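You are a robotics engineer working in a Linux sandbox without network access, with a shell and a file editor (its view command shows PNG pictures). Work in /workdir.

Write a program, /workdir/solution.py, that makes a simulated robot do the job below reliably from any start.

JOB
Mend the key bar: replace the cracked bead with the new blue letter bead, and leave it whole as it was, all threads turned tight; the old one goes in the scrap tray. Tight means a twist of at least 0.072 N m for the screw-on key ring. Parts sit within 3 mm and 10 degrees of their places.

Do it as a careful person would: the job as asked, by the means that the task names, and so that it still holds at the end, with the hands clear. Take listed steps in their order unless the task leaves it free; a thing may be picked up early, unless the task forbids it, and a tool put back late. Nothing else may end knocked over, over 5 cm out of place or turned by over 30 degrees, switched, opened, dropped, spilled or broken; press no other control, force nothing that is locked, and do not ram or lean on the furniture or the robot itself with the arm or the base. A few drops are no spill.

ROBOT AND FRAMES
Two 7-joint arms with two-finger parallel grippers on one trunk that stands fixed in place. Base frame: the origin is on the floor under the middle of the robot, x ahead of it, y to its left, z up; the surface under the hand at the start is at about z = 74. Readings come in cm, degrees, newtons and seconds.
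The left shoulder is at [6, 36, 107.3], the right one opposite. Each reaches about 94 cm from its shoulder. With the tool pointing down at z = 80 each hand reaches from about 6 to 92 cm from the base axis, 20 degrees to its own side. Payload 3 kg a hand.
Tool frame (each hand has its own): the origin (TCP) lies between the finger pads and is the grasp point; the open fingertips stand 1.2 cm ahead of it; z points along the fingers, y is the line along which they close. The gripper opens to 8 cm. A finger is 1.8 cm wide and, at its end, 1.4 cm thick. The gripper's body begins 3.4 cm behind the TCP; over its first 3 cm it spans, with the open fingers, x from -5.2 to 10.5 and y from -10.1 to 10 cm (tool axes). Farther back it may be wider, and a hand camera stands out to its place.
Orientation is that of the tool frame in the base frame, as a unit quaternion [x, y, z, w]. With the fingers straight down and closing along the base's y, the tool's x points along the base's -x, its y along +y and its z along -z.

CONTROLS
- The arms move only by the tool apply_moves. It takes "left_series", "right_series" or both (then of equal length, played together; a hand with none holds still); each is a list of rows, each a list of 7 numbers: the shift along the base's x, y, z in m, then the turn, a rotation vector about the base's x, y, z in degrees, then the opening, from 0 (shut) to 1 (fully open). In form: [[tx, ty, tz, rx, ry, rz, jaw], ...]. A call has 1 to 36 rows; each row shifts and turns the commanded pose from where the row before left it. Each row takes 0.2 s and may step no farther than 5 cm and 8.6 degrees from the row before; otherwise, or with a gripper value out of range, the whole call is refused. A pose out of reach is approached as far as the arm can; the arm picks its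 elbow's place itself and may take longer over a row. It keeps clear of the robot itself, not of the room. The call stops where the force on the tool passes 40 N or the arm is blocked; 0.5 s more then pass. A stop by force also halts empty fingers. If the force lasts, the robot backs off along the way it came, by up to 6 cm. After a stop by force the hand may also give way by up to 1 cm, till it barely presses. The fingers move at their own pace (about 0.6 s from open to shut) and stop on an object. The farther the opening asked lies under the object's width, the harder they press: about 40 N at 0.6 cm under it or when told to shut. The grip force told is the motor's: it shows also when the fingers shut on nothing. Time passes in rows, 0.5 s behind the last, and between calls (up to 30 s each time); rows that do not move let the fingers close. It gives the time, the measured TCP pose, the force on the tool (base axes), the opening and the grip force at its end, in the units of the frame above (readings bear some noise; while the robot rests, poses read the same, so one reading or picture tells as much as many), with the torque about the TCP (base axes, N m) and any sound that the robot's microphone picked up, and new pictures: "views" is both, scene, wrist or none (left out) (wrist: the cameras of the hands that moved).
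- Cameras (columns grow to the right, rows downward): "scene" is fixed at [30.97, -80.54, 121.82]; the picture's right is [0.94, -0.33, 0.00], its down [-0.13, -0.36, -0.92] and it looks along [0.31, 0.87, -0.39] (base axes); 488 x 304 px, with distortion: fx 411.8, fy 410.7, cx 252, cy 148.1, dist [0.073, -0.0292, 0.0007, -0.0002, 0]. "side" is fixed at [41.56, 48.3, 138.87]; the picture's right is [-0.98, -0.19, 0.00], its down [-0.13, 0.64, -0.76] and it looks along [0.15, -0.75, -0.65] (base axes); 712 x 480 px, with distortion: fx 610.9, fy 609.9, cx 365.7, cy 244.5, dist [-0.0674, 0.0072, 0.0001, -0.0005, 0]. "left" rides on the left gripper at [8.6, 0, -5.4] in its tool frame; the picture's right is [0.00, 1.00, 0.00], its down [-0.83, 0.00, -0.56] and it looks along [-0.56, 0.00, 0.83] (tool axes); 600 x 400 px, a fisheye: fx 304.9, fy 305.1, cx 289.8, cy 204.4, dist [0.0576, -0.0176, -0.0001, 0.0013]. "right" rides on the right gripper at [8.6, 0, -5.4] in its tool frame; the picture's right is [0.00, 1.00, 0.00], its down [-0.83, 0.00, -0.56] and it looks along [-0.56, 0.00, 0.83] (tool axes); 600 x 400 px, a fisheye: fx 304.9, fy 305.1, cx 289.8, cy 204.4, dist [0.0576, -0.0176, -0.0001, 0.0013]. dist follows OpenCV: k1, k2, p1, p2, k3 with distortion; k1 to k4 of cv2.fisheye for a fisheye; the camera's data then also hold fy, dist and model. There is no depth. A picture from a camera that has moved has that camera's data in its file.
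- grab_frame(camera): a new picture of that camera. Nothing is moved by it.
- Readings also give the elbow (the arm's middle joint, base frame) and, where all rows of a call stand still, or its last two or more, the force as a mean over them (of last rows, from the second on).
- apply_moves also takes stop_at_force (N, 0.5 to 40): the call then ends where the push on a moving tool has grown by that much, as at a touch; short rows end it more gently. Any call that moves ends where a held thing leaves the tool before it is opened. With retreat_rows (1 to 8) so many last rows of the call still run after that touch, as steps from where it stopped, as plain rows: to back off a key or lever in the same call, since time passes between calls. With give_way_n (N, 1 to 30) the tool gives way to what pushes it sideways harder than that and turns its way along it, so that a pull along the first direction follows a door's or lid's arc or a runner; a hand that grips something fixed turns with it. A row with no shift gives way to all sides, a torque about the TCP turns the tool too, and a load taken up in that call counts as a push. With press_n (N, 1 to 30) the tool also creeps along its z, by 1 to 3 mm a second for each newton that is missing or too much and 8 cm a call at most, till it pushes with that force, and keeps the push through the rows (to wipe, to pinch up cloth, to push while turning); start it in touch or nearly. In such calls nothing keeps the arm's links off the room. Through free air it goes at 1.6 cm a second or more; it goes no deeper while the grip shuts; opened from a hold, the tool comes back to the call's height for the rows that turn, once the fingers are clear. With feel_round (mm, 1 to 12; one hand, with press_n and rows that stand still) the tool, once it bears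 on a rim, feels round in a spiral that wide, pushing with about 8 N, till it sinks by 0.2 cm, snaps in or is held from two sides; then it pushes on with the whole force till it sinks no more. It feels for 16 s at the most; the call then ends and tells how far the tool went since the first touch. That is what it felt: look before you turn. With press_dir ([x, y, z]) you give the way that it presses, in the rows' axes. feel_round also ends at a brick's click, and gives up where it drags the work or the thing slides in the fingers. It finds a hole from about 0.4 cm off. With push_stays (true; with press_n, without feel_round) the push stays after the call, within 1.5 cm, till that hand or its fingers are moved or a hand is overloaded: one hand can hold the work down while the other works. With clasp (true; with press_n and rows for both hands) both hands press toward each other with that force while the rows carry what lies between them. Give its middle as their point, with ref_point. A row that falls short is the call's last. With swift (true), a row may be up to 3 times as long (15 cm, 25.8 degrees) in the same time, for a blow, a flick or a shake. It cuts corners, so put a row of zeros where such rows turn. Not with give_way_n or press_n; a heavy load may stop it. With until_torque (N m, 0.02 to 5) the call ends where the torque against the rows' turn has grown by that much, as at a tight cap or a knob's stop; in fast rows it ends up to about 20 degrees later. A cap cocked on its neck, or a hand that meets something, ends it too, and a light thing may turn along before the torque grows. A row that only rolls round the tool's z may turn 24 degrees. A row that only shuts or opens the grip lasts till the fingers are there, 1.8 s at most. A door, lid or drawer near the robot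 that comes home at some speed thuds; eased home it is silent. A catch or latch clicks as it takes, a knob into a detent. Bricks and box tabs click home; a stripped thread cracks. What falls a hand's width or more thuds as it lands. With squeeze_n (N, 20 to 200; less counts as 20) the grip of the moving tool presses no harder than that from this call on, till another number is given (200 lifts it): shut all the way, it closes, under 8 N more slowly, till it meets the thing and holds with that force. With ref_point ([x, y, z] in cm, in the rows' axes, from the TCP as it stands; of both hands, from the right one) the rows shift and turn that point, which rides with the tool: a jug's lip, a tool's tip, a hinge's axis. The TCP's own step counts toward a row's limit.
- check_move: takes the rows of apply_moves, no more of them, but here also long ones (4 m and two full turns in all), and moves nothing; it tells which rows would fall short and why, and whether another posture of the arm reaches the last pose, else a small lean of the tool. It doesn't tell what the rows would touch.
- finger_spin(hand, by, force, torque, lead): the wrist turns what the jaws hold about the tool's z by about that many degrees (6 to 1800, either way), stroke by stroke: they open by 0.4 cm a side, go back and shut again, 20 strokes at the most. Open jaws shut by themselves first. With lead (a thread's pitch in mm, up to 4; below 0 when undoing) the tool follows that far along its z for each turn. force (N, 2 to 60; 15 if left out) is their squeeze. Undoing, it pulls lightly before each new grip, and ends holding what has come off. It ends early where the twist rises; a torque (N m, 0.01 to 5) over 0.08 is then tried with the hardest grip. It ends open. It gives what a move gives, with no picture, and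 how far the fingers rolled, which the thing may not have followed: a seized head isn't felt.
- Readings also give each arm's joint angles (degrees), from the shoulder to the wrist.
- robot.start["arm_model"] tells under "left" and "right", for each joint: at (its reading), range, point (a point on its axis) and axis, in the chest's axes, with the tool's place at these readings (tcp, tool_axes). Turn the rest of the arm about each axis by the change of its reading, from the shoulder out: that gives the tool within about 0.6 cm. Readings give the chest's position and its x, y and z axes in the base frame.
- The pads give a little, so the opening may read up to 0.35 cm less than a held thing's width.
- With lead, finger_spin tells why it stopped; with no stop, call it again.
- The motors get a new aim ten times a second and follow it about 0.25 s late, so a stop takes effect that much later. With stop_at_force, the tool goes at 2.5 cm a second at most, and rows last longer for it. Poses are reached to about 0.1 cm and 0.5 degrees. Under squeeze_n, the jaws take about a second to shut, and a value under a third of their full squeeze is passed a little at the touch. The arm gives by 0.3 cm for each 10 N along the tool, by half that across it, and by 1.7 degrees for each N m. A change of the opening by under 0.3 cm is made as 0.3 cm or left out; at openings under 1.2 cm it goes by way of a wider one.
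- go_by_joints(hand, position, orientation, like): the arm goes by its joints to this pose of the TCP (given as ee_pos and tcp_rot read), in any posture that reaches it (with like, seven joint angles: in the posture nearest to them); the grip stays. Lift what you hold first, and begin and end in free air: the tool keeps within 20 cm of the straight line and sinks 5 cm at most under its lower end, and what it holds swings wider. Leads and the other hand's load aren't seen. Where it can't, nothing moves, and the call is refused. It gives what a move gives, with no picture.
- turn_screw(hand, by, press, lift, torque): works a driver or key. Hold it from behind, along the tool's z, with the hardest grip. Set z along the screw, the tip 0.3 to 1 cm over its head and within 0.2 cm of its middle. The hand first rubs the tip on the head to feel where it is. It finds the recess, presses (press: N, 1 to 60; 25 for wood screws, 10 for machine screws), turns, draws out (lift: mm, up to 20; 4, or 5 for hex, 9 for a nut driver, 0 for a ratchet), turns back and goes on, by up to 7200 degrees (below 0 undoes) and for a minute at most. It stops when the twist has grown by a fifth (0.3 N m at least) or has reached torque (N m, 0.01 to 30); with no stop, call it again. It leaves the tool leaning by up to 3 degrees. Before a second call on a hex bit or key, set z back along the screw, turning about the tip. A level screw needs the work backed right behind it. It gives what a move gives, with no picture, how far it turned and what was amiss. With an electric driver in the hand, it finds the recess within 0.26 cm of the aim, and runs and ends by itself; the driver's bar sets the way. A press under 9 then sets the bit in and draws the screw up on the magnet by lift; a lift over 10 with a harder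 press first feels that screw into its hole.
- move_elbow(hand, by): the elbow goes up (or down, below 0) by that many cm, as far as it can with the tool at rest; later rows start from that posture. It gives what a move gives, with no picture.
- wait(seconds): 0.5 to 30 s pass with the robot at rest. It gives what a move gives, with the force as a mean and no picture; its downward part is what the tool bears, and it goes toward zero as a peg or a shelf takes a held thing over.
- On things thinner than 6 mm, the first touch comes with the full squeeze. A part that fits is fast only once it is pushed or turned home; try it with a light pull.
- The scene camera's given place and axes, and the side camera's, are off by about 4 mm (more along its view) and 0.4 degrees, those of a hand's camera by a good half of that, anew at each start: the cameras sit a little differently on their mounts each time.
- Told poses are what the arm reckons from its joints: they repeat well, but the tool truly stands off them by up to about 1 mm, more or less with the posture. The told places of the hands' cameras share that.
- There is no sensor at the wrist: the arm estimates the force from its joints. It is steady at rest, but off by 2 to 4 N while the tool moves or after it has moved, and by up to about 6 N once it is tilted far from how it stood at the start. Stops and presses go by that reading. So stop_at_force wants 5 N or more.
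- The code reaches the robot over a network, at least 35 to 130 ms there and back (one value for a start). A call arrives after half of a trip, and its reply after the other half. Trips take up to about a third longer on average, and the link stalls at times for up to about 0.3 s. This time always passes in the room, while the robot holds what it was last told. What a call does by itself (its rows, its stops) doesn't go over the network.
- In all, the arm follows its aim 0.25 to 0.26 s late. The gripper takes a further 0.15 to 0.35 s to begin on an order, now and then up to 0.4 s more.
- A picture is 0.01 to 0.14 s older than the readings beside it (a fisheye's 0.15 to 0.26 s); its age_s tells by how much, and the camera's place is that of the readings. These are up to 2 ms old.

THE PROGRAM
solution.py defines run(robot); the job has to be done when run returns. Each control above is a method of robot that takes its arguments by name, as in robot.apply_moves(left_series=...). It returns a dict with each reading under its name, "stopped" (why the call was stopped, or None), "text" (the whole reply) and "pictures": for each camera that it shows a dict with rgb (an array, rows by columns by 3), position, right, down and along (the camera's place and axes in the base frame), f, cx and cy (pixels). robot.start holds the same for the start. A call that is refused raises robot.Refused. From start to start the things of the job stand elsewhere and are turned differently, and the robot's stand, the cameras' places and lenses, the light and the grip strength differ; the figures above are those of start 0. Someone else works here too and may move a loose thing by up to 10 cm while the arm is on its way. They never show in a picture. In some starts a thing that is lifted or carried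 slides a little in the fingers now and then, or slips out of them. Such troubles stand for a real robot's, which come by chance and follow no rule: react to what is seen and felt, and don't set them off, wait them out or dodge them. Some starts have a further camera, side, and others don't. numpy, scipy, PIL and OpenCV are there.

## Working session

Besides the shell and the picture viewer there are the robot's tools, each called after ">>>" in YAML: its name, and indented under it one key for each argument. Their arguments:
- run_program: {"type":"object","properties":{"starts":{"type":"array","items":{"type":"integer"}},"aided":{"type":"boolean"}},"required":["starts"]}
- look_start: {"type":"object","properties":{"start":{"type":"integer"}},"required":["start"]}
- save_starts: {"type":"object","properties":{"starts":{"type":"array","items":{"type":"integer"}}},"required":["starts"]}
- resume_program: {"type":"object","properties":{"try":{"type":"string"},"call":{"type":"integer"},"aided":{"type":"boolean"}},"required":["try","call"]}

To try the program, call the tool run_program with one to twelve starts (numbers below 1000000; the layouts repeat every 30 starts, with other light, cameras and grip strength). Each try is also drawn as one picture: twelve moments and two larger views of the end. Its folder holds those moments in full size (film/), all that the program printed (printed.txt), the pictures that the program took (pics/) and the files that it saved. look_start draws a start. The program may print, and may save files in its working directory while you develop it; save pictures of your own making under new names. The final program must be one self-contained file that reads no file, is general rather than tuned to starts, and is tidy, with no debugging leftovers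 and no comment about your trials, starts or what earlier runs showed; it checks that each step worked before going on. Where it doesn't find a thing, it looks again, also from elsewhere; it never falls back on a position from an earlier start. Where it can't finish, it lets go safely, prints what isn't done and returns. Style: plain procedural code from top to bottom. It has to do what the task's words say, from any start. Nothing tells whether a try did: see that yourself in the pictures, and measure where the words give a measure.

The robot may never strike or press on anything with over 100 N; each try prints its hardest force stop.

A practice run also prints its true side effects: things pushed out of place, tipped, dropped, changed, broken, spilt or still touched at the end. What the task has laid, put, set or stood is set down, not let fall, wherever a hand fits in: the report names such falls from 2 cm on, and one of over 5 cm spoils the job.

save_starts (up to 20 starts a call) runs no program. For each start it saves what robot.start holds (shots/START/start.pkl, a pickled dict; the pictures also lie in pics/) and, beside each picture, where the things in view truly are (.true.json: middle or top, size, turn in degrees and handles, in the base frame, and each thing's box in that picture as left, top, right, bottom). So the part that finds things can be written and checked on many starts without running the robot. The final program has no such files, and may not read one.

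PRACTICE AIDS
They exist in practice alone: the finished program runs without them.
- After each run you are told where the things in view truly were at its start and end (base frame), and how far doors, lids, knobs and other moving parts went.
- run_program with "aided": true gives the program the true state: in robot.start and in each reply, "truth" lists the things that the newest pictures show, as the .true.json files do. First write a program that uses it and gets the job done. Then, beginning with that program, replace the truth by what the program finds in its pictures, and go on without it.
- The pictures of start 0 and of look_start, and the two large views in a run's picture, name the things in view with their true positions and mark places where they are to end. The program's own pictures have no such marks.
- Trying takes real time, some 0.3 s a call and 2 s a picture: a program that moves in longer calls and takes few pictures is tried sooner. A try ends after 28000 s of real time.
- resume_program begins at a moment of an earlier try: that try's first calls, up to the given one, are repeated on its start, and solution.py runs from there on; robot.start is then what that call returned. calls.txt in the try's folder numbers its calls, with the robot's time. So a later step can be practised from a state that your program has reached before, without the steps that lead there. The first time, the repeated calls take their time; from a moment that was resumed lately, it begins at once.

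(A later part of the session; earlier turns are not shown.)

```bash
cd /workdir && cat dev/c_see.py dev/d_plan.py
```

```text
# ---------------------------------------------------------------- seeing

def distortion(pic, angle):
    return 1 + sum(k * angle ** (2 * n + 2) for n, k in enumerate(pic['dist']))


def axes(pic):
    return np.array([pic['right'], pic['down'], pic['along']])


def project(pic, points):
    seen = (np.asarray(points, float) - pic['position']) @ axes(pic).T
    radius = np.hypot(seen[..., 0], seen[..., 1]) + 1e-9
    angle = np.arctan2(radius, seen[..., 2])
    scale = angle * distortion(pic, angle) / radius
    return seen[..., :2] * scale[..., None] * (pic['f'], pic['fy']) + (pic['cx'], pic['cy'])


def at_height(pic, pixel, z):
    """The point at height z that this pixel shows."""
    flat = (np.asarray(pixel) - (pic['cx'], pic['cy'])) / (pic['f'], pic['fy'])
    angle = radius = np.linalg.norm(flat) + 1e-9
    for _ in range(6):
        angle = radius / distortion(pic, angle)
    ray = np.array([*(flat * math.sin(angle) / radius), math.cos(angle)]) @ axes(pic)
    return pic['position'] + ray * (z - pic['position'][2]) / min(ray[2], -0.05)


def sample(pic, points, image=None):
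    pixels = project(pic, points).astype(np.float32)
    return cv2.remap(pic['image'] if image is None else image, pixels[..., 0], pixels[..., 1], cv2.INTER_LINEAR)


def snapshot():
    time.sleep(0.3)
    return state['robot'].grab_frame(camera=state['hand'])['pictures'][state['hand']]


def develop(pic):
    gain, offset = state['lens'][state['hand']]
    return {**pic, 'position': pic['position'] + offset @ axes(pic),
            'image': cv2.GaussianBlur((pic['rgb'] * gain).astype(np.float32), (0, 0), 0.6)}


def look():
    return develop(snapshot())


def calibrate(pics):
    """White balance from the table's colour, and the camera's true place from the finger pads."""
    pixels = np.vstack([cv2.blur(pic['rgb'], (5, 5))[10:270:4, 100:500:4].reshape(-1, 3) for pic in pics]) + 1.0
    tint, middle = pixels[:, [0, 2]] / pixels[:, 1:2], np.array([1.03, 1.15])
    for radius in (0.12, 0.08, 0.05, 0.03, 0.03):
        table = (np.linalg.norm(tint - middle, axis=1) < radius) & (pixels[:, 1] > 50)
        middle = np.median(tint[table], axis=0)
    gain = 1 / (np.array([middle[0], 1, middle[1]]) * np.median(pixels[table, 1]))
    pic = pics[-1]
    pads = tcp() + Rotation.from_quat(reading('tcp_rot')).apply([PAD * (1, -1, 1), PAD])
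    brightest = cv2.GaussianBlur(np.max([(p['rgb'] * gain).mean(axis=2) for p in pics], axis=0), (0, 0), 0.8)
    seen = []
    for column, row in project(pic, pads).astype(int):
        window = brightest[row - 45:row + 60, column - 45:column + 45]
        dark = window < 0.6 * np.percentile(window, 8) + 0.4 * np.percentile(window, 65)
        dark = cv2.morphologyEx(dark.astype(np.uint8), cv2.MORPH_OPEN, np.ones((5, 5), np.uint8))
        _, _, sizes, centres = cv2.connectedComponentsWithStats(dark)
        seen.append(centres[1 + np.argmax(sizes[1:, 4])] + (column - 45, row - 45))
    offset = least_squares(lambda o: (project({**pic, 'position': pic['position'] + o @ axes(pic)}, pads) - seen).ravel(),
                           np.zeros(3)).x
    state['lens'][state['hand']] = gain, offset
    note('lens', 1 / gain, offset)  #DEV


def survey(places=SURVEY):
    """Pictures of the whole work place from high up."""
    pics = []
    rise()
    for xy in sorted([places, places[::-1]], key=lambda way: apart(way[0], aim()))[0]:
        go(xy=xy, z=HIGH, yaw=0, lean=0, step=4.0)
        pics.append(snapshot())
    if state['hand'] not in state['lens']:
        calibrate(pics)
    return [develop(pic) for pic in pics]


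def hsv(image):
    return cv2.split(cv2.cvtColor(np.maximum(image, 1e-3).astype(np.float32), cv2.COLOR_RGB2HSV))


def coloured(image, kind):
    wanted, spread, least = COLOUR[kind]
    hue, saturation, _ = hsv(image + 0.1)
    off = ((hue - wanted + 180) % 360 - 180) / spread
    return (saturation * (1 - off ** 2) > least).astype(np.uint8)


def shape_at(kind, pose):
    c, s = heading(pose[3])
    return SHAPE[kind] @ np.array([[c, s, 0], [-s, c, 0], [0, 0, 1]]) + pose[:3]


def outline(pic, kind, pose, margin):
    """How far the part's colour reaches in each direction, within a margin (cm) round its expected picture."""
    pixels = project(pic, shape_at(kind, pose))
    shown = ((pixels > 6) & (pixels < np.array(pic['rgb'].shape[1::-1]) - 7)).all(axis=1)
    shown = shown[(pixels @ COMPASS.T).argmax(axis=0)]
    if kind == 'star' and abs(pose[2] - SEAT['star']) < 1:
        shown &= COMPASS[:, 1] > -0.75
    if shown.mean() < 0.45:
        return None
    margin = 1.5 + margin * pic['f'] / np.linalg.norm(pose[:3] - pic['position'])
    low = np.maximum(pixels.min(axis=0) - margin, 0).astype(int)
    high = (pixels.max(axis=0) + margin).astype(int) + 1
    crop = cv2.resize(pic['image'][low[1]:high[1], low[0]:high[0]], None, fx=3, fy=3, interpolation=cv2.INTER_CUBIC)
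    hull = cv2.convexHull(((pixels - low) * 3 + 1).astype(np.int32))
    inside = cv2.fillConvexPoly(np.zeros(crop.shape[:2], np.uint8), hull, 1)
    near = cv2.polylines(inside.copy(), [hull], True, 1, int(6 * margin))
    mask = cv2.morphologyEx(coloured(crop, kind) & near, cv2.MORPH_OPEN, np.ones((4, 4), np.uint8))
    _, labels = cv2.connectedComponents(cv2.dilate(mask, np.ones((9, 9), np.uint8)))
    overlap = np.bincount(labels[(mask & inside) > 0], minlength=1)
    if overlap.max() < 0.12 * inside.sum():
        return None
    points = (np.argwhere((labels == overlap.argmax()) & (mask > 0))[:, ::-1] - 1) / 3 + low
    return np.where(shown, (points @ COMPASS.T).max(axis=0) + 0.5, np.nan)


def fit(pics, kind, guess, free=(0, 1, 2, 3), margins=(0.9, 0.25)):
    """Fits the free numbers of a part's pose to its outlines. Gives the pose, or None if the part isn't there."""
    pose, free = np.array(guess, float), list(free)
    yaws = np.arange(4) * PERIOD[kind] / 4 if 3 in free else [0]
    for margin in margins:
        outlines = [outline(pic, kind, pose, margin) for pic in pics]
        if any(seen is None for seen in outlines):
            return None

        def misfit(values):
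            trial = pose.copy()
            trial[free] = values
            expected = [(project(pic, shape_at(kind, trial)) @ COMPASS.T).max(axis=0) for pic in pics]
            return np.nan_to_num(np.ravel(expected) - np.ravel(outlines))

        best = min((least_squares(misfit, (pose + (0, 0, 0, yaw))[free], loss='soft_l1', f_scale=0.7,
                                  x_scale=np.array([0.1, 0.1, 0.1, 5])[free]) for yaw in yaws), key=lambda r: r.cost)
        pose[free], yaws = best.x, [0]
    pose[3] = nearest(pose[3], PERIOD[kind], guess[3])
    note('fit', kind, pose, round(np.percentile(np.abs(best.fun), 75), 1), part=kind, pose=pose)  #DEV
    return pose if np.percentile(np.abs(best.fun), 75) < 3.5 else None


def sightings(pics, kind, z):
    """Places at height z where several pictures agree on a spot of the part's colour, the best seen first."""
    spots = []
    for index, pic in enumerate(pics):
        mask = cv2.morphologyEx(coloured(pic['image'], kind), cv2.MORPH_CLOSE, np.ones((5, 5), np.uint8))
        _, _, sizes, centres = cv2.connectedComponentsWithStats(mask)
        for size, centre in zip(sizes[1:, 4], centres[1:]):
            point = at_height(pic, centre, z)
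            area = size * (np.linalg.norm(point - pic['position']) / pic['f']) ** 2
            if size >= 6 and 0.25 < area < 9 and apart(point, pic['position']) < 60:
                spots.append((index, point[:2]))
    groups = [{index: other for index, other in spots if apart(other, point) < 1.3} for _, point in spots]
    places = []
    for group in sorted(groups, key=len, reverse=True):
        place = np.mean(list(group.values()), axis=0)
        if len(group) >= min(2, len(pics)) and all(apart(place, other) > 2 for other in places):
            places.append(place)
    return places


def hole_direction(pics, pose):
    """None for a cube that stands with its hole upright, else the yaw along which the hole runs."""
    def darkness(normal, across):
        other = np.cross(normal, across)
        face = pose[:3] + (0, 0, 0.7) + 0.68 * normal
        pic = max(pics, key=lambda p: (p['position'] - face) @ normal / np.linalg.norm(p['position'] - face) ** 2)
        if (pic['position'] - face) @ normal < 0.2 * np.linalg.norm(pic['position'] - face):
            return None
        spots = np.vstack([circle(8, 0.07), circle(8, 0.48)])
        value = sample(pic, (face + spots @ [across, other])[None]).mean(axis=2)[0]
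        return 1 - value[:8].mean() / np.median(value[8:])

    up = np.array([0.0, 0.0, 1.0])
    top = darkness(up, np.array([*heading(pose[3]), 0]))
    sides = {yaw: darkness(np.array([*heading(yaw), 0]), up) for yaw in pose[3] + np.arange(4) * 90}
    sides = {yaw: dark for yaw, dark in sides.items() if dark is not None}
    note('hole', top, sides)  #DEV
    if top > 0.15 or not sides:
        return None
    clearest = max(sides, key=lambda yaw: abs(sides[yaw]))
    return clearest if sides[clearest] > 0 else clearest + 90


def plan_view(pics, middle, half, cell, z, test):
    """For a square of cells at height z: the share of the pictures showing a cell in which it passes the test."""
    steps = np.arange(-half, half + cell / 2, cell)
    xs, ys = np.meshgrid(middle[0] + steps, middle[1] + steps, indexing='ij')
    points = np.dstack([xs, ys, np.full_like(xs, z)])
    passed, shown = np.zeros(xs.shape), np.zeros(xs.shape)
    for pic in pics:
        column, row = np.moveaxis(project(pic, points), -1, 0)
        in_view = (column > 5) & (column < 580) & (row > 3) & (row < 280)
        passed += in_view & test(*hsv(sample(pic, points, cv2.GaussianBlur(pic['image'], (0, 0), 1.0))))
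        shown += in_view
    return passed / np.maximum(shown, 1), points[..., :2]


def is_table(hue, saturation, value):
    return (value > 0.3) & ((saturation < 0.055) | ((saturation < 0.25) & (hue > 215) & (hue < 330)))


def is_board(hue, saturation, value):
    return (value > 0.3) & (hue > 35) & (hue < 74) & (saturation > 0.1) & (saturation < 0.6)


def is_paper(hue, saturation, value):
    return (value > 0.7) & (hue > 40) & (hue < 95) & (saturation > 0.07) & (saturation < 0.3)


def is_grey(hue, saturation, value):
    return (value > 0.15) & (hue > 74) & (hue < 135) & (saturation > 0.04) & (saturation < 0.25)


def find_card(pics):
    """The foot of the card behind the bar, as a point and the direction that leads behind it."""
    share, cells = plan_view(pics, state['rod'] + (14, 0), 24, 0.5, TABLE, is_paper)
    paper = (share > 0.6) & (cells[..., 0] > state['rod'][0] + 7)
    paper = cv2.morphologyEx(paper.astype(np.uint8), cv2.MORPH_OPEN, np.ones((2, 2), np.uint8))
    count, labels, sizes, _ = cv2.connectedComponentsWithStats(cv2.dilate(paper, np.ones((2, 2), np.uint8)))
    if count < 2 or sizes[1:, 4].max() < 600:
        return state['rod'] + (60, 0), heading(0)
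    points = cells[labels == 1 + np.argmax(sizes[1:, 4])]
    fronts = {yaw: np.percentile(points @ heading(yaw), 0.5) for yaw in range(-30, 31, 2)}
    yaw = max(fronts, key=lambda y: np.sum(points @ heading(y) < fronts[y] + 1.5))
    return fronts[yaw] * heading(yaw), heading(yaw)


def before_card(xy):
    foot, behind = state['card']
    return (foot - np.asarray(xy)[..., :2]) @ behind


def find_tray(pics, middle, half):
    """The pose of the grey rectangle that has the tray's size, or None."""
    share, cells = plan_view(pics, middle, half, 0.25, TRAY_RIM, is_grey)
    offsets = block(np.arange(-8, 8.1, 0.25), np.arange(-8, 8.1, 0.25), [0])[:, 1::-1]
    best_score, best = 0.55, None
    for yaw in range(0, 180, 5):
        beyond = (np.abs(offsets @ np.array([heading(yaw), heading(yaw + 90)]).T) - TRAY_HALF).max(axis=1)
        inside, around = beyond < -0.1, (beyond > 0.1) & (beyond < 1.1)
        score = cv2.filter2D(share, -1, (inside / inside.sum() - around / around.sum()).reshape(65, 65),
                             borderType=cv2.BORDER_CONSTANT)
        if score.max() > best_score:
            best_score, best = score.max(), np.array([*cells.reshape(-1, 2)[score.argmax()], TRAY_FLOOR, yaw])
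    note('tray', best, round(best_score, 2))  #DEV
    return best


def look_round(xy, z, yaw=None):
    """Two pictures from over a place, a quarter turn apart; the hand ends at the yaw given, if any."""
    yaws = [0, easy_yaw()]
    if yaw is not None:
        yaws = [yaw + (90 if yaw < bearing(xy) + yaws[1] / 2 else -90), yaw]
    elif abs(aim()[3] - yaws[1]) < abs(aim()[3]):
        yaws.reverse()
    if apart(xy, aim()) > 1.5 or aim()[2] < z - 0.05:
        travel(xy, yaws[0])
    go(yaw=yaws[0], lean=0)
    go(xy=xy, z=z)
    first = look()
    go(yaw=yaws[1])
    return [first, look()]


def side_view(pic, across, heights, ahead=0.0):
    """The picture of an upright sheet through the rod that faces the camera."""
    side = pic['right'][:2] / np.linalg.norm(pic['right'][:2])
    foot = state['rod'] + ahead * (pic['position'][:2] - state['rod']) / apart(pic['position'], state['rod'])
    return sample(pic, np.array([[[*(foot + offset * side), z] for offset in across] for z in heights])), side


def centre_on(pics, low, high, width):
    """Corrects the rod's place by the brass of this width that shows between two heights. Tells whether it did."""
    across, sides, offsets = np.arange(-1.2, 1.201, 0.02), [], []
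    for pic in pics:
        image, side = side_view(pic, across, np.linspace(low, high, 24))
        brass = [across[row > 0] for row in coloured(image, 'ring')]
        middles = [(row[0] + row[-1]) / 2 for row in brass if len(row) and abs(row[-1] - row[0] - width) < 0.18]
        note('side', len(middles), np.round(np.percentile(middles or [9], [10, 50, 90]), 3), np.median([np.ptp(r) for r in brass if len(r)] or [0]).round(2))  #DEV
        if len(middles) < 6:
            return False
        sides.append(side)
        offsets.append(np.median(middles))
    state['rod'] = state['rod'] + np.linalg.solve(sides, offsets)
    note('rod', state['rod'], rod=1)  #DEV
    return True


def jaw_middle():
    """How far the middle between the gripping fingers stands from the TCP along the tool's y."""
    pic, turn = look(), Rotation.from_quat(reading('tcp_rot'))
    finger = block(np.linspace(-0.8, 0.8, 9), reading('finger_gap') / 2 + np.arange(0.1, 1.6, 0.04), [0.2])

    def likeness(shift):
        both = [sample(pic, (tcp() + turn.apply(finger * (1, sign, 1) + (0, shift, 0)))[None]) for sign in (1, -1)]
        return np.corrcoef([np.sqrt(image.mean(axis=2)[0]) for image in both])[0, 1]

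    note('jaw', round(max(np.arange(-0.2, 0.201, 0.01), key=likeness), 2))  #DEV
    return max(np.arange(-0.2, 0.201, 0.01), key=likeness)


# ---------------------------------------------------------------- choosing poses and places

def ground_plan(pics, middle, part=None, tray=None):
    """Heights of what lies round a place, as (corner, cells). The part to be taken and the tray's floor are left free."""
    table, cells = plan_view(pics, middle, 24, 0.25, TABLE, is_table)
    board, _ = plan_view(pics, middle, 24, 0.25, BOARD, is_board)
    heights = np.where(table > 0.3, TABLE, np.where(board > 0.3, BOARD, TABLE + 2.7)).astype(np.float32)
    heights = cv2.morphologyEx(heights, cv2.MORPH_CLOSE, np.ones((4, 4), np.uint8))
    if tray is not None:
        beyond = (np.abs((cells - tray[:2]) @ np.array([heading(tray[3]), heading(tray[3] + 90)]).T) - TRAY_HALF)
        heights[beyond.max(axis=-1) < 0.5] = TRAY_RIM
        heights[beyond.max(axis=-1) < -0.7] = TRAY_FLOOR
    for kind, pose in state['loose'].items():
        near = np.linalg.norm(cells - pose[:2], axis=-1)
        if kind == part:
            heights[near < OPEN[kind] / 2 + 0.1] = pose[2]
        elif kind != state['held']:
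            heights[near < 1.3] = pose[2] + SHAPE[kind][:, 2].max() + 0.2
    heights = cv2.dilate(heights, np.ones((3, 3), np.uint8))
    heights[np.linalg.norm(cells - state['rod'], axis=-1) < 1.6] = TRAVEL - 2.2 if state['ring_on'] else ROD_TOP + 0.4
    return cells[0, 0], np.maximum(heights, TABLE + np.minimum((0.8 - before_card(cells)) * 2.7, 27))


def overlap(ground, pose, gap):
    """How much of the hand would be in the things round it, coming straight down to this pose."""
    corner, heights = ground
    across = gap / 2 + np.linspace(0.2, 1.4, 4)
    fingers = block(np.linspace(-0.9, 0.9, 5), [*across, *-across], [1.2, 0, -1.7])
    points = pose[:3] + attitude(*pose[3:]).apply(np.vstack([fingers, BODY]))
    rows, columns = np.clip(np.round((points[:, :2] - corner) / 0.25).astype(int), 0, len(heights) - 1).T
    return np.clip(heights[rows, columns] - points[:, 2], 0, 1).sum()


def choose(ground, options):
    """Of options (reluctance, pose, gap, ...), the best one in reach, with its cost; overlap costs dearly."""
    rated = [(option[0] + 2 * overlap(ground, *option[1:3]), *option[1:]) for option in options if within_reach(option[1])]
    for option in sorted(rated, key=lambda option: option[0])[:20]:
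        if arm_agrees(option[1]):
            note('choice', len(rated), round(option[0], 1), *option[1:], round(overlap(ground, *option[1:3]), 1))  #DEV
            return option
    return None


def yaws_like(yaw, period):
    return [nearest(yaw, period, 0) + turn for turn in np.arange(-360, 361, period)]


def pose_for(centre, yaw, lean, hold):
    """The hand's pose that has this point at the place hold of the tool frame."""
    return np.array([*(centre - attitude(yaw, lean).apply(hold)), yaw, lean])


def grip_point(kind, pose):
    return np.array([*pose[:2], pose[2] + GRIP_HEIGHT[kind] - 0.75])


def square_hold(kind):
    return np.array([0, STAR_OFF_CENTRE * (kind == 'star'), 0.75])


def grips(kind, pose, leans, skews=(0,), shifts=(0,)):
    """Ways to take a part, as options whose last item is the place of the part's grip point in the tool frame."""
    options = []
    for lean, skew, shift in itertools.product(leans, skews, shifts):
        cos, sin = heading(lean)
        hold = square_hold(kind) + (shift, 0, 0.45 - (0.45 - 0.9 * abs(sin) - shift * sin) / cos)
        for yaw in yaws_like(pose[3] + skew, PERIOD[kind]):
            reluctance = abs(lean) / 20 + abs(skew) / 20 + abs(shift) + 3 * max(0, hold[2] - 1.1) + abs(yaw - easy_yaw()) / 200
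            for gap in (OPEN[kind], OPEN[kind] - 0.6):
                options.append((reluctance + OPEN[kind] - gap, pose_for(grip_point(kind, pose), yaw, lean, hold), gap, hold))
    return options


def free_spots():
    """Places on the bare table with room for the hand all round, the handiest first."""
    share, cells = plan_view(state['views'], state['rod'], 22, 0.5, TABLE, is_table)
    room = 0.5 * cv2.distanceTransform(np.pad(share > 0.4, 1).astype(np.uint8), cv2.DIST_L2, 5)[1:-1, 1:-1]
    for kind, pose in state['loose'].items():
        if kind != state['held']:
            room = np.minimum(room, np.linalg.norm(cells - pose[:2], axis=-1) - 1.4)
    distance = np.linalg.norm(cells - state['rod'], axis=-1)
    usable = (distance > 13) & (distance < 22) & (before_card(cells) > 13) & (room > 2.5)
    for hand in ('right', state['hand']):
        usable &= np.linalg.norm(cells - state['shoulder'][hand][:2], axis=-1) < 76
    order = np.argsort((distance - 8 * np.minimum(room, 4.5))[usable])
    if not len(order):
        raise RuntimeError('there is no free place on the table')
    return cells[usable][order]
```

```bash
cd /workdir && cat dev/e_parts.py dev/f_job.py dev/wrap.py dig.py
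```

```text
# ---------------------------------------------------------------- loose parts

def over(xy):
    """The place nearest to xy over which the upright hand can turn freely."""
    place = np.array(xy[:2], float)
    for _ in range(60):
        if within_reach((*place, TRAVEL, 0, 0)) and before_card(place) > 8:
            break
        place -= heading(bearing(place))
    return place


def candidates(pics, kind, near):
    """Sightings of a loose part that aren't something else, the nearest first."""
    others = [pose for other, pose in state['loose'].items() if other != kind]
    places = [place for place in sightings(pics, kind, TABLE + 1.1 + 0.6 * (kind == 'ring'))
              if before_card(place) > -0.5 and apart(place, state['rod']) < 48
              and all(apart(place, other) > 1.3 for other in others)]
    return sorted(places, key=lambda place: apart(place, near))[:3]


def on_surface(pics, pose):
    """The pose with its height set to the table's or the board's."""
    felt = np.mean([is_board(*hsv(sample(pic, prism(pose[:2] + circle(24, 1.9), BOARD, BOARD)[None]))) for pic in pics])
    return np.array([*pose[:2], BOARD if 2 * felt - 1 + (pose[2] - TABLE - 0.4) / 0.45 > 0 else TABLE, pose[3]])


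def locate(kind):
    """Looks for a loose part where it was last, then all over. Gives its pose and the pictures that show it."""
    places = [state['loose'][kind][:2]]
    for _ in range(3):
        for place in places:
            pics = look_round(over(place), TRAVEL)
            for spot in candidates(pics, kind, place):
                pose = fit(pics, kind, (*spot, TABLE + 0.4, 0))
                if pose is not None and TABLE - 1 < pose[2] < TABLE + 3.5:
                    state['loose'][kind] = on_surface(pics, pose)
                    return state['loose'][kind], pics
        state['views'] = survey()
        places = candidates(state['views'], kind, state['loose'][kind])
    raise RuntimeError(f'the {NAME[kind]} is not to be found')


def take(kind, pose, gap):
    """Comes down to this pose, grips and lifts. Tells whether the part came along."""
    if apart(pose, aim()) > 1.0 or abs(pose[3] - aim()[3]) > 15 or abs(pose[4] - aim()[4]) > 1:
        travel(pose[:2], pose[3], pose[4], gap)
    go(xy=pose[:2], yaw=pose[3], gap=gap)
    if lower(min(aim()[2], pose[2] + 2.0)):
        settle(pose[:2])
        if lower(pose[2], step=0.3) or tcp()[2] < pose[2] + 0.45:
            go(gap=0)
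            note('gripped', kind, reading('finger_gap'), reading('grip_force'), held=kind)  #DEV
    if holds(kind):
        state['held'] = kind
        go(z=aim()[2] + 1.0, step=0.5)
    else:
        go(gap=gap)
    rise()
    return carries(kind)


def carries(kind):
    if state['held'] == kind and not holds(kind):
        note('LOST', kind, held=kind)  #DEV
        state['held'] = None
    return state['held'] == kind


def set_down(kind, pose, gap):
    """Takes the held part to this pose, lowers it till it stands and lets go."""
    state['loose'][kind] = np.array([*pose[:2], TABLE, pose[3]])
    travel(pose[:2], pose[3], pose[4])
    if carries(kind) and lower(pose[2] + 1.0):
        lower(pose[2] - 0.15, step=0.15)
    note('setting', kind, round(tcp()[2] - pose[2], 2), reading('wrist_force'), held=kind)  #DEV
    if not carries(kind) or tcp()[2] < pose[2] + 1.5:
        go(gap=gap)
        state['held'] = None
    rise()


def park(kind, hold, lean=0.0, tilt=0.0):
    """Stands the held part on a free spot. It was taken at a lean that is less than this one by the tilt."""
    for attempt in range(3):
        if not carries(kind):
            return
        spots = free_spots()[40 * attempt::20][:1 if lean == 0 else 8]
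        height = GRIP_HEIGHT[kind] - 0.75 + 0.7 * (np.abs(heading(tilt)).sum() - 1)
        options = [(rank / 4 + abs(turn) / 200, pose_for((*spot, TABLE + height), aim()[3] + turn, lean, hold), OPEN[kind])
                   for rank, spot in enumerate(spots) for turn in range(-180, 181, 30)]
        choice = choose(ground_plan(state['views'], spots[0]), options)
        if choice:
            set_down(kind, *choice[1:])
    if carries(kind):
        raise RuntimeError(f'the {NAME[kind]} could not be put down')


def bring_out(kind, pose, hole, ground):
    """Moves a part from an awkward place to a free spot. A bead that lies on its side is stood up, if there is room."""
    skews = (0, -10, 10, -20, 20, -30, 30) if kind in CUBES else (0, -12, 12)
    options = grips(kind, pose, (-18, -10, 0, 10, 17, 23, 29, 35, 41), skews, (-0.3, 0, 0.3))
    tipping = []
    if hole is not None:
        tipping = [option for option in grips(kind, pose, (TIPPING[0],), shifts=(-0.15,))
                   if abs(option[1][3] - nearest(hole, 180, option[1][3])) < 10]
    choice = choose(ground, tipping)
    tips = choice is not None and choice[0] < 4
    if not tips:
        choice = choose(ground, options)
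    if choice is None or choice[0] > 12 and state['hand'] == 'right' and 'left' not in state['lens']:
        use('left' if state['hand'] == 'right' else 'right')
        return
    _, grip, gap, hold = choice
    if take(kind, grip, gap):
        park(kind, hold, *((TIPPING[1], TIPPING[1] - TIPPING[0]) if tips else (grip[4], 0)))
        use('right')


def fetch(kind):
    """Takes a loose part so that it stands upright and centred between the jaws."""
    for _ in range(10):
        pose, pics = locate(kind)
        hole = hole_direction(pics, pose) if kind in ('new', 'red') else None
        ground = ground_plan(pics, pose, kind)
        roomy = state['hand'] == 'right' and apart(pose, state['rod']) > 12 and before_card(pose) > 11
        choice = choose(ground, grips(kind, pose, (0,))) if roomy and hole is None else None
        if choice is None or choice[0] > 2.5:
            bring_out(kind, pose, hole, ground)
            continue
        _, grip, gap, hold = choice
        go(gap=OPEN[kind])
        pics = look_round(pose[:2], pose[2] + SHAPE[kind][:, 2].max() + 4.2, grip[3])
        close = fit(pics, kind, pose)
        if close is not None:
            close = on_surface(pics, close)
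            state['loose'][kind] = close
            if take(kind, pose_for(grip_point(kind, close), nearest(close[3], PERIOD[kind], grip[3]), 0, hold), gap):
                return
    raise RuntimeError(f'the {NAME[kind]} could not be picked up')


def look_for_tray():
    """Looks for the tray where it was last, then all over."""
    if state.get('tray') is not None:
        travel(over(state['tray']), 0)
        tray = find_tray([look()], state['tray'], 12)
        if tray is not None and apart(tray, state['tray']) < 2:
            return tray
    for shift in (0, 14, -14):
        state['views'] = survey([(x, y + shift) for x, y in SURVEY])
        state['tray'] = find_tray(state['views'], state['rod'] + (0, 3 + shift), 30)
        if state['tray'] is not None:
            return state['tray']
    raise RuntimeError('the scrap tray is not to be found')


def scrap():
    """Lays the cracked bead in the tray."""
    for _ in range(4):
        if not carries('cracked'):
            fetch('cracked')
        tray = look_for_tray()
        along, across = heading(tray[3]), heading(tray[3] + 90)
        options = []
        for a, b, lean in itertools.product((0, -1, 1, -2, 2), (0, -1, 1), (0, -10, 10, -18, 20, 28)):
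            centre = (*(tray[:2] + a * along + b * across), TRAY_FLOOR + 0.7 * np.abs(heading(lean)).sum())
            options += [(math.hypot(a, b) / 2 + abs(lean) / 12 + abs(yaw - aim()[3]) / 200,
                         pose_for(centre, yaw, lean, square_hold('cracked')), 2.3) for yaw in yaws_like(tray[3], 30)]
        choice = choose(ground_plan(state['views'], tray, tray=tray), options)
        if choice is None:
            raise RuntimeError('the scrap tray is out of reach')
        set_down('cracked', *choice[1:])
        if state['held'] is None:
            pose, pics = locate('cracked')
            seen = find_tray(pics, tray, 16)
            tray = tray if seen is None else seen
            if (np.abs([heading(tray[3]), heading(tray[3] + 90)] @ (pose - tray)[:2]) < TRAY_HALF - 0.5).all():
                return
    raise RuntimeError('the cracked bead is not in the tray')


# ---------------------------------------------------------------- the bar

def find_things():
    """Finds the bar, the card behind it, the tray and the new bead, before anything is taken apart."""
    views = []
    for shift in (0, 14, -14):
        views += survey([(x, y + shift) for x, y in SURVEY])
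        stars = sightings(views, 'star', SEAT['star'] + 0.4)
        rods = [ring for ring in sightings(views, 'ring', SEAT['ring'] + 1.3) if any(apart(ring, star) < 2.2 for star in stars)]
        if not rods:
            continue
        state.update(rod=rods[0], views=views)
        state['card'] = find_card(views)
        state['tray'] = find_tray(views, state['rod'] + (0, 3), 32)
        beads = [bead for bead in sightings(views, 'new', TABLE + 1.1) if before_card(bead) > -0.5 and apart(bead, rods[0]) < 48]
        note('things', rods, state['card'], beads, everything=1)  #DEV
        if beads and state['tray'] is not None:
            state['loose']['new'] = np.array([*beads[0], TABLE, 0])
            return
    raise RuntimeError('the bar, the tray or the new bead is not to be seen')


def on_bar(kind):
    """The pose of this part if it is the top one on the bar, else None."""
    if kind == 'ring':
        pics = look_round(state['rod'], TRAVEL, 90)
        pose = fit(pics, kind, (*state['rod'], SEAT[kind], 90), margins=(0.9, 0.4, 0.2))
    else:
        pics = look_round(state['rod'], OVER_ROD, 90)
        pose = fit(pics, kind, (*state['rod'], SEAT[kind], state['home'].get(kind, 90)), margins=(0.4, 0.15))
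    if pose is None or abs(pose[2] - SEAT[kind]) > 0.7:
        return None
    state['home'].setdefault(kind, pose[3])
    if kind == 'ring':
        state['rod'] = pose[:2]
        centre_on(pics, pose[2] + 0.3, pose[2] + 0.9, 1.45)
    else:
        centre_on(pics, SEAT[kind] + 1.7, ROD_TOP - 0.1, 0.32)
    return pose


def grip_on_bar(kind, yaw, z):
    """Comes down round the top part on the bar and shuts the jaws. Tells whether they hold it."""
    xy = state['rod'] - square_hold(kind)[1] * heading(yaw + 90)
    go(xy=xy, yaw=yaw, gap=OPEN[kind])
    settle(xy)
    if lower(z):
        go(gap=0)
    note('gripped', kind, reading('finger_gap'), reading('grip_force'), tcp(), held=kind)  #DEV
    return holds(kind)


def grip_cap(z):
    """Takes the ring by its cap, with the pads along the hoop."""
    for _ in range(3):
        go(gap=OPEN['ring'])
        rise()
        ring = on_bar('ring')
        if ring is not None and grip_on_bar('ring', ring[3], z):
            return
    raise RuntimeError('the key ring could not be gripped on the bar')


def bar_follows():
    """Lifts the gripped ring a little and tells whether the beads rose with it. If so, sets the bar back."""
    across, heights, start = np.arange(-0.55, 0.56, 0.05), np.arange(SEAT['new'] - 2.5, SEAT['red'] + 0.2, 0.05), aim()[2]
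    before, low = side_view(look(), across, heights, 0.7)[0], tcp()[2]
    go(z=start + 0.6, step=0.2)
    pic = look()
    rises = np.arange(-0.1, 0.9, 0.05)
    risen = min(rises, key=lambda rise: np.abs(side_view(pic, across, heights + rise, 0.7)[0] - before).mean())
    note('lift test', round(risen, 2), round(tcp()[2] - low, 2), reading('finger_gap'), held='ring')  #DEV
    if risen < 0.15:
        return False
    go(z=start, step=0.2)
    return True


def unscrew_ring():
    """Undoes the ring by half turns till it lifts off the bar."""
    grip_cap(SEAT['ring'] + GRIP_HEIGHT['ring'])
    turned = 0
    while turned < 3600:
        turned += 180 - aim()[3]
        go(yaw=180)
        risen = min(turned / 360 * PITCH, THREAD_START - SEAT['ring'])
        if risen > 0.7 * (THREAD_START - SEAT['ring']) and not bar_follows():
            note('off after', turned)  #DEV
            state.update(held='ring', ring_on=False)
            state['loose']['ring'] = np.array([*state['rod'], TABLE, 0])
            go(z=aim()[2] + 0.6, step=0.3)
            rise()
            return
        go(gap=OPEN['ring'])
        go(z=SEAT['ring'] + GRIP_HEIGHT['ring'] + risen)
        go(yaw=0)
        go(gap=0)
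        if not holds('ring'):
            grip_cap(aim()[2])
    raise RuntimeError('the key ring does not come off')


def take_off(kind):
    """Lifts the top bead off the rod, noting how it was turned."""
    for attempt in range(5):
        go(gap=OPEN[kind])
        pose = on_bar(kind)
        if pose is None and kind in state['loose']:
            return
        if pose is None:
            continue
        if grip_on_bar(kind, pose[3], SEAT[kind] + GRIP_HEIGHT[kind]):
            state['held'], state['loose'][kind] = kind, np.array([*state['rod'], TABLE, 0])
            go(z=OVER_ROD, step=0.7)
            rise()
            if carries(kind):
                return
    raise RuntimeError(f'the {NAME[kind]} could not be taken off the bar')


def aims_at_rod(kind, yaw):
    """Brings the held part over the rod, again and again a little aside; yields the part's offset in the jaws."""
    travel(state['rod'], yaw)
    aside = square_hold(kind)[1] + jaw_middle()
    for along, across in SEARCH:
        if not carries(kind):
            return
        target = state['rod'] + along * heading(yaw) + across * heading(yaw + 90)
        go(z=max(aim()[2], ROD_TOP + GRIP_HEIGHT[kind] + 0.8))
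        go(xy=target - aside * heading(yaw + 90), z=ROD_TOP + GRIP_HEIGHT[kind] + 0.8)
        settle(target - aside * heading(yaw + 90))
        note('aim', kind, along, across, tcp(), held=kind)  #DEV
        yield aside


def thread_bead(kind):
    """Puts a bead on the rod, down on the one below and turned as it was."""
    home, seat = state['home'][kind], SEAT[kind] + GRIP_HEIGHT[kind]
    for _ in range(5):
        fetch(kind)
        for _ in aims_at_rod(kind, home):
            lower(ROD_TOP + GRIP_HEIGHT[kind] - 0.6, step=0.15)
            note('entry', round(tcp()[2] - ROD_TOP - GRIP_HEIGHT[kind], 2), reading('wrist_force'), held=kind)  #DEV
            if tcp()[2] < ROD_TOP + GRIP_HEIGHT[kind] - 0.45 and carries(kind):
                if lower(seat + 0.7):
                    lower(seat, step=0.15)
                note('seat', round(tcp()[2] - seat, 2), reading('wrist_force'), held=kind)  #DEV
                go(gap=OPEN[kind])
                state['held'] = None
                break
        if carries(kind):
            park(kind, square_hold(kind))
        elif straighten(kind):
            del state['loose'][kind]
            return
    raise RuntimeError(f'the {NAME[kind]} could not be threaded')


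def straighten(kind):
    """Tells whether the bead sits on the bar, and turns it back if it is twisted."""
    for attempt in range(3):
        go(z=OVER_ROD, gap=OPEN[kind])
        pose = on_bar(kind)
        if pose is None:
            return False
        if abs(pose[3] - state['home'][kind]) < 4.5 and pose[2] < SEAT[kind] + 0.35:
            break
        if attempt < 2 and grip_on_bar(kind, pose[3], pose[2] + GRIP_HEIGHT[kind]):
            go(z=aim()[2] + 0.2)
            go(yaw=state['home'][kind])
            lower(SEAT[kind] + GRIP_HEIGHT[kind], step=0.15)
        go(gap=OPEN[kind])
    return True


def start_thread():
    """Sets the ring on the rod and turns it with a light push till the thread has caught."""
    first = nearest(state['home']['ring'] + TIGHTENING_TURN, 180, 110)
    last = max(first - 180, bearing(state['rod']) - 95)
    for _ in range(4):
        fetch('ring')
        for aside in aims_at_rod('ring', first):
            lower(THREAD_START + GRIP_HEIGHT['ring'] - 0.3, step=0.1)
            note('entry', round(tcp()[2] - ROD_TOP - GRIP_HEIGHT['ring'], 2), reading('wrist_force'), held='ring')  #DEV
            go(z=tcp()[2] - 0.15)
            go(xy=aim()[:2] + aside * (heading(first + 90) - heading(last + 90)), z=aim()[2] - PITCH / 2, yaw=last)
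            note('turned', round(tcp()[2] - ROD_TOP - GRIP_HEIGHT['ring'], 2), reading('wrist_force'), held='ring')  #DEV
            go(z=tcp()[2])
            if carries('ring') and bar_follows():
                state.update(held=None, ring_on=True)
                del state['loose']['ring']
                return
            go(z=ROD_TOP + GRIP_HEIGHT['ring'] + 0.8)
            go(yaw=first)
        park('ring', square_hold('ring'))
    raise RuntimeError('the thread of the key ring does not catch')


def tighten_ring():
    """Screws the ring down by half turns till the twist has twice in a row reached its measure."""
    hand, firm, z = state['hand'], 0, SEAT['ring'] + GRIP_HEIGHT['ring'] + 0.1
    for _ in range(30):
        if aim()[3] < 25:
            go(gap=OPEN['ring'])
            go(xy=state['rod'], z=z, lean=0)
            go(yaw=aim()[3] + 180)
        go(gap=0)
        if not holds('ring'):
            grip_cap(z)
        start = aim()[3]
        reply = state['robot'].finger_spin(hand=hand, by=max(min(start, 180), 6), force=30, torque=TIGHT, lead=10 * PITCH)
        state['readings'].update(reply)
        take_aim_from_readings(start - 90)
        state['gap'][hand] = reading('finger_gap')
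        note('spin', aim(), reply['stopped'], reply['text'].split('\n')[-3:], held='ring')  #DEV
        firm = firm + 1 if 'twist' in (reply['stopped'] or '') else 0
        if firm == 2:
            break
    go(gap=OPEN['ring'])
    rise()
    ring = on_bar('ring')
    if firm < 2 or ring is None or ring[2] > SEAT['ring'] + 0.3:
        raise RuntimeError('the key ring does not turn tight')


# ---------------------------------------------------------------- the job

def begin(robot):
    start = robot.start
    state.update(robot=robot, readings=dict(start), aim={}, turn={}, gap={}, lens={}, shoulder={}, roll_range={},
                 loose={}, home={}, held=None, ring_on=True)
    for hand in ('right', 'left'):
        arm = start['arm_model'][hand]
        state['hand'], state['gap'][hand] = hand, 8.0
        state['shoulder'][hand] = np.add(arm['point'][1], start['chest position'])
        state['roll_range'][hand] = arm['range'][6]
        take_aim_from_readings(0)


def mend(todo):
    """Does the steps in order and strikes each off the list when it is done."""
    rest()
    state['hand'] = 'right'
    find_things()
    unscrew_ring()
    park('ring', square_hold('ring'))
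    for kind in ('star', 'red'):
        take_off(kind)
        park(kind, square_hold(kind))
    take_off('cracked')
    todo.pop(0)
    scrap()
    todo.pop(0)
    state['home']['new'] = state['home']['cracked']
    centre_on(look_round(state['rod'], OVER_ROD, 90), SEAT['new'] + 2.0, ROD_TOP - 0.1, 0.32)
    for kind in ('new', 'red', 'star'):
        thread_bead(kind)
        todo.pop(0)
    start_thread()
    tighten_ring()
    todo.pop(0)


def let_go():
    """Puts down whatever is held and takes the hand away."""
    if state['held']:
        park(state['held'], square_hold(state['held']))
    go(gap=max(state['gap'][state['hand']], OPEN['ring']))
    rest()


def run(robot):
    todo = ['take the cracked bead off', 'lay it in the scrap tray', 'thread the new bead', 'put the red bead back',
            'put the star bead back', 'screw the key ring on tight']
    begin(robot)
    for step in (lambda: mend(todo), let_go):
        try:
            step()
        except (RuntimeError, robot.Refused) as trouble:
            print(f'Stopped: {trouble}.')
    print('Not done: ' + '; '.join(todo) + '.' if todo else 'The key bar is mended.')


# ---- dev logging
np.set_printoptions(precision=2, suppress=True, linewidth=250)
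LOG = open('log.txt', 'w'); DEV = {'n': 0, 'truth': [], 'clock': 0, 'pic': 0}
TN = {'ring': 'screw-on key ring', 'star': 'star bead', 'red': 'letter bead', 'new': 'letter bead', 'cracked': 'cracked bead'}
def _tr(name, near):
    c = [t for t in DEV['truth'] if t['name'] == name and 'centre' in t]
    return min(c, key=lambda t: np.linalg.norm(np.array(t['centre']) - near)) if c else None
def note(*a, part=None, pose=None, held=None, rod=None, everything=None):
    o = ' '.join(str(x) for x in a).replace('array', '').replace('np.float64', '')
    if part:
        t = _tr(TN[part], pose[:3] + (0, 0, .7))
        if t: o += f"  ERR {pose - (*t['centre'][:2], t['foot_top_z'][0], nearest(t['yaw'] + 180 * (part == 'star'), PERIOD[part], pose[3]))} tilt{t['tilt']}"
    if rod:
        t = _tr('bead bar', np.zeros(3))
        if t: o += f"  ERR {state['rod'] - t['centre'][:2]} yaw{t['yaw']} tilt{t['tilt']}"
    if held and DEV.get('aided'):
        state['robot'].grab_frame(camera=state['hand'])
        t = _tr(TN[held], tcp() - (0, 0, .7)); b = _tr('bead bar', np.zeros(3))
        if t: o += f"  HELD {np.array([*t['centre'][:2], t['foot_top_z'][0]]) - tcp()} yaw{t['yaw']} tilt{t['tilt']}"
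        if b and apart(b['centre'], tcp()) < 3: o += f" BAR z{b['foot_top_z'][0]} yaw{b['yaw']} tilt{b['tilt']}"
    print(f"{DEV['clock']:.0f} #{DEV['n']} {o}", file=LOG, flush=True)
class Wrap:
    def __init__(s, r): s.r = r; s.start = r.start; s.Refused = r.Refused; DEV['aided'] = 'truth' in r.start
    def __getattr__(s, name):
        def f(**k):
            try: r = getattr(s.r, name)(**k)
            except s.r.Refused as e:
                note('REFUSED', name, e, str(k)[:300]); raise
            DEV['n'] += 1; DEV['clock'] = r.get('clock', DEV['clock'])
            if name == 'grab_frame': DEV['truth'] = r.get('truth', [])
            h = [l for l in r['text'].split('\n') if 'heard' in l]
            if name == 'apply_moves' and (r['stopped'] or h): note('STOP', (r['stopped'] or '')[:70], h or '', r[state['hand'] + '_ee_pos'], r[state['hand'] + '_wrist_force'])
            return r
        return f
_run = run
def run(robot):
    try: (DEVRUN if 'DEVRUN' in globals() else _run)(Wrap(robot))
    except Exception:
        import traceback; note(traceback.format_exc()); print(traceback.format_exc()[-600:])
    if DEV['aided']:
        for c in ('right', 'scene'):
            r = robot.grab_frame(camera=c)
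            note(c, [(t['name'][:6], t['yaw'], t['tilt'], t['foot_top_z'][0]) for t in r['truth'] if 'centre' in t and 'rod' in state and apart(t['centre'], state['rod']) < 1.5])
    note('END')
import sys,re,glob,numpy as np
# digest of logs: python3 dig.py RUN [starts]
def nums(s): return np.array([float(x) for x in re.findall(r'-?\d+\.?\d*(?:e-?\d+)?',s)])
ds=[f'runs/{sys.argv[1]}_start{s}' for s in sys.argv[2:]] or sorted(glob.glob(f'runs/{sys.argv[1]}_start*'),key=lambda d:int(d.split('start')[1]))
for d in ds:
    L=open(d+'/log.txt').read().split('\n'); out=[]; spins=0; ent=''
    for l in L:
        m=re.match(r'(\d+) #(\d+) (.*)',l)
        if not m: out.append(l[:150]) if l.strip() else 0; continue
        t,n,b=m.groups(); w=b.split()[0]; tag=f'[{t}s#{n}] '
        if w=='STOP':
            if 'changed by' not in b or 'heard' in b: out.append(tag+re.sub(r'stopped in row \d+ |\(\w+ hand\): ','',b)[:130])
        elif w in('LOST','REFUSED','Traceback'): out.append(tag+b[:150])
        elif w=='fit':
            mis=float(b.split(']')[1].split()[0])
            e=nums(b.split('ERR')[1].split('tilt')[0]) if 'ERR' in b else np.zeros(4)
            if mis>2.4 or abs(e[:2]).max()>.3 or abs(e[3])>7: out.append(tag+b[:130])
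        elif w=='rod' and 'ERR' in b and abs(nums(b.split('ERR')[1])[:2]).max()>.19: out.append(tag+b[:100])
        elif w=='aim' and ' 0 0 ' not in b: out.append(tag+b[:110])
        elif w=='aim' and 'HELD' in b:
            h=nums(b.split('HELD')[1]); z=-1.62 if 'ring' in b else -1.45
            if abs(h[2]-z)>.17 or h[4]>2: out.append(tag+'SLID '+b[:12]+b.split('HELD')[1][:40])
        elif w=='choice':
            c=nums(b)
            if c[1]>1.5 or abs(c[6])>0: out.append(tag+b[:100])
        elif w=='gripped' and not(1.25<float(b.split()[2])<1.5 or 2.15<float(b.split()[2])<2.35): out.append(tag+b[:120])
        elif w=='setting' and abs(float(b.split()[2]))>.25: out.append(tag+b[:110])
        elif w=='seat' and abs(float(b.split()[1]))>.25: out.append(tag+b[:110])
        elif w=='off': ent+=f' off{float(b.split()[2]):.0f}'
        elif w=='spin':
            spins+=1
            if 'None' not in b[:60]: ent+=f' spin{spins}@{nums(b)[3]:.0f}'
        elif w=='right': ent+=' END '+' '.join(f"{a[:2]}{float(y):.0f}"+(f't{tl}' if tl not in('0','1') else '') for a,y,tl in re.findall(r"\('([\w\- ]+)', (-?[\d.]+), (\d+)",b))
        elif w=='END': ent+=f' {t}s'
    print(d[5:],ent); [print('    ',o) for o in out[:int(__import__('os').environ.get('N',14))]]
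```

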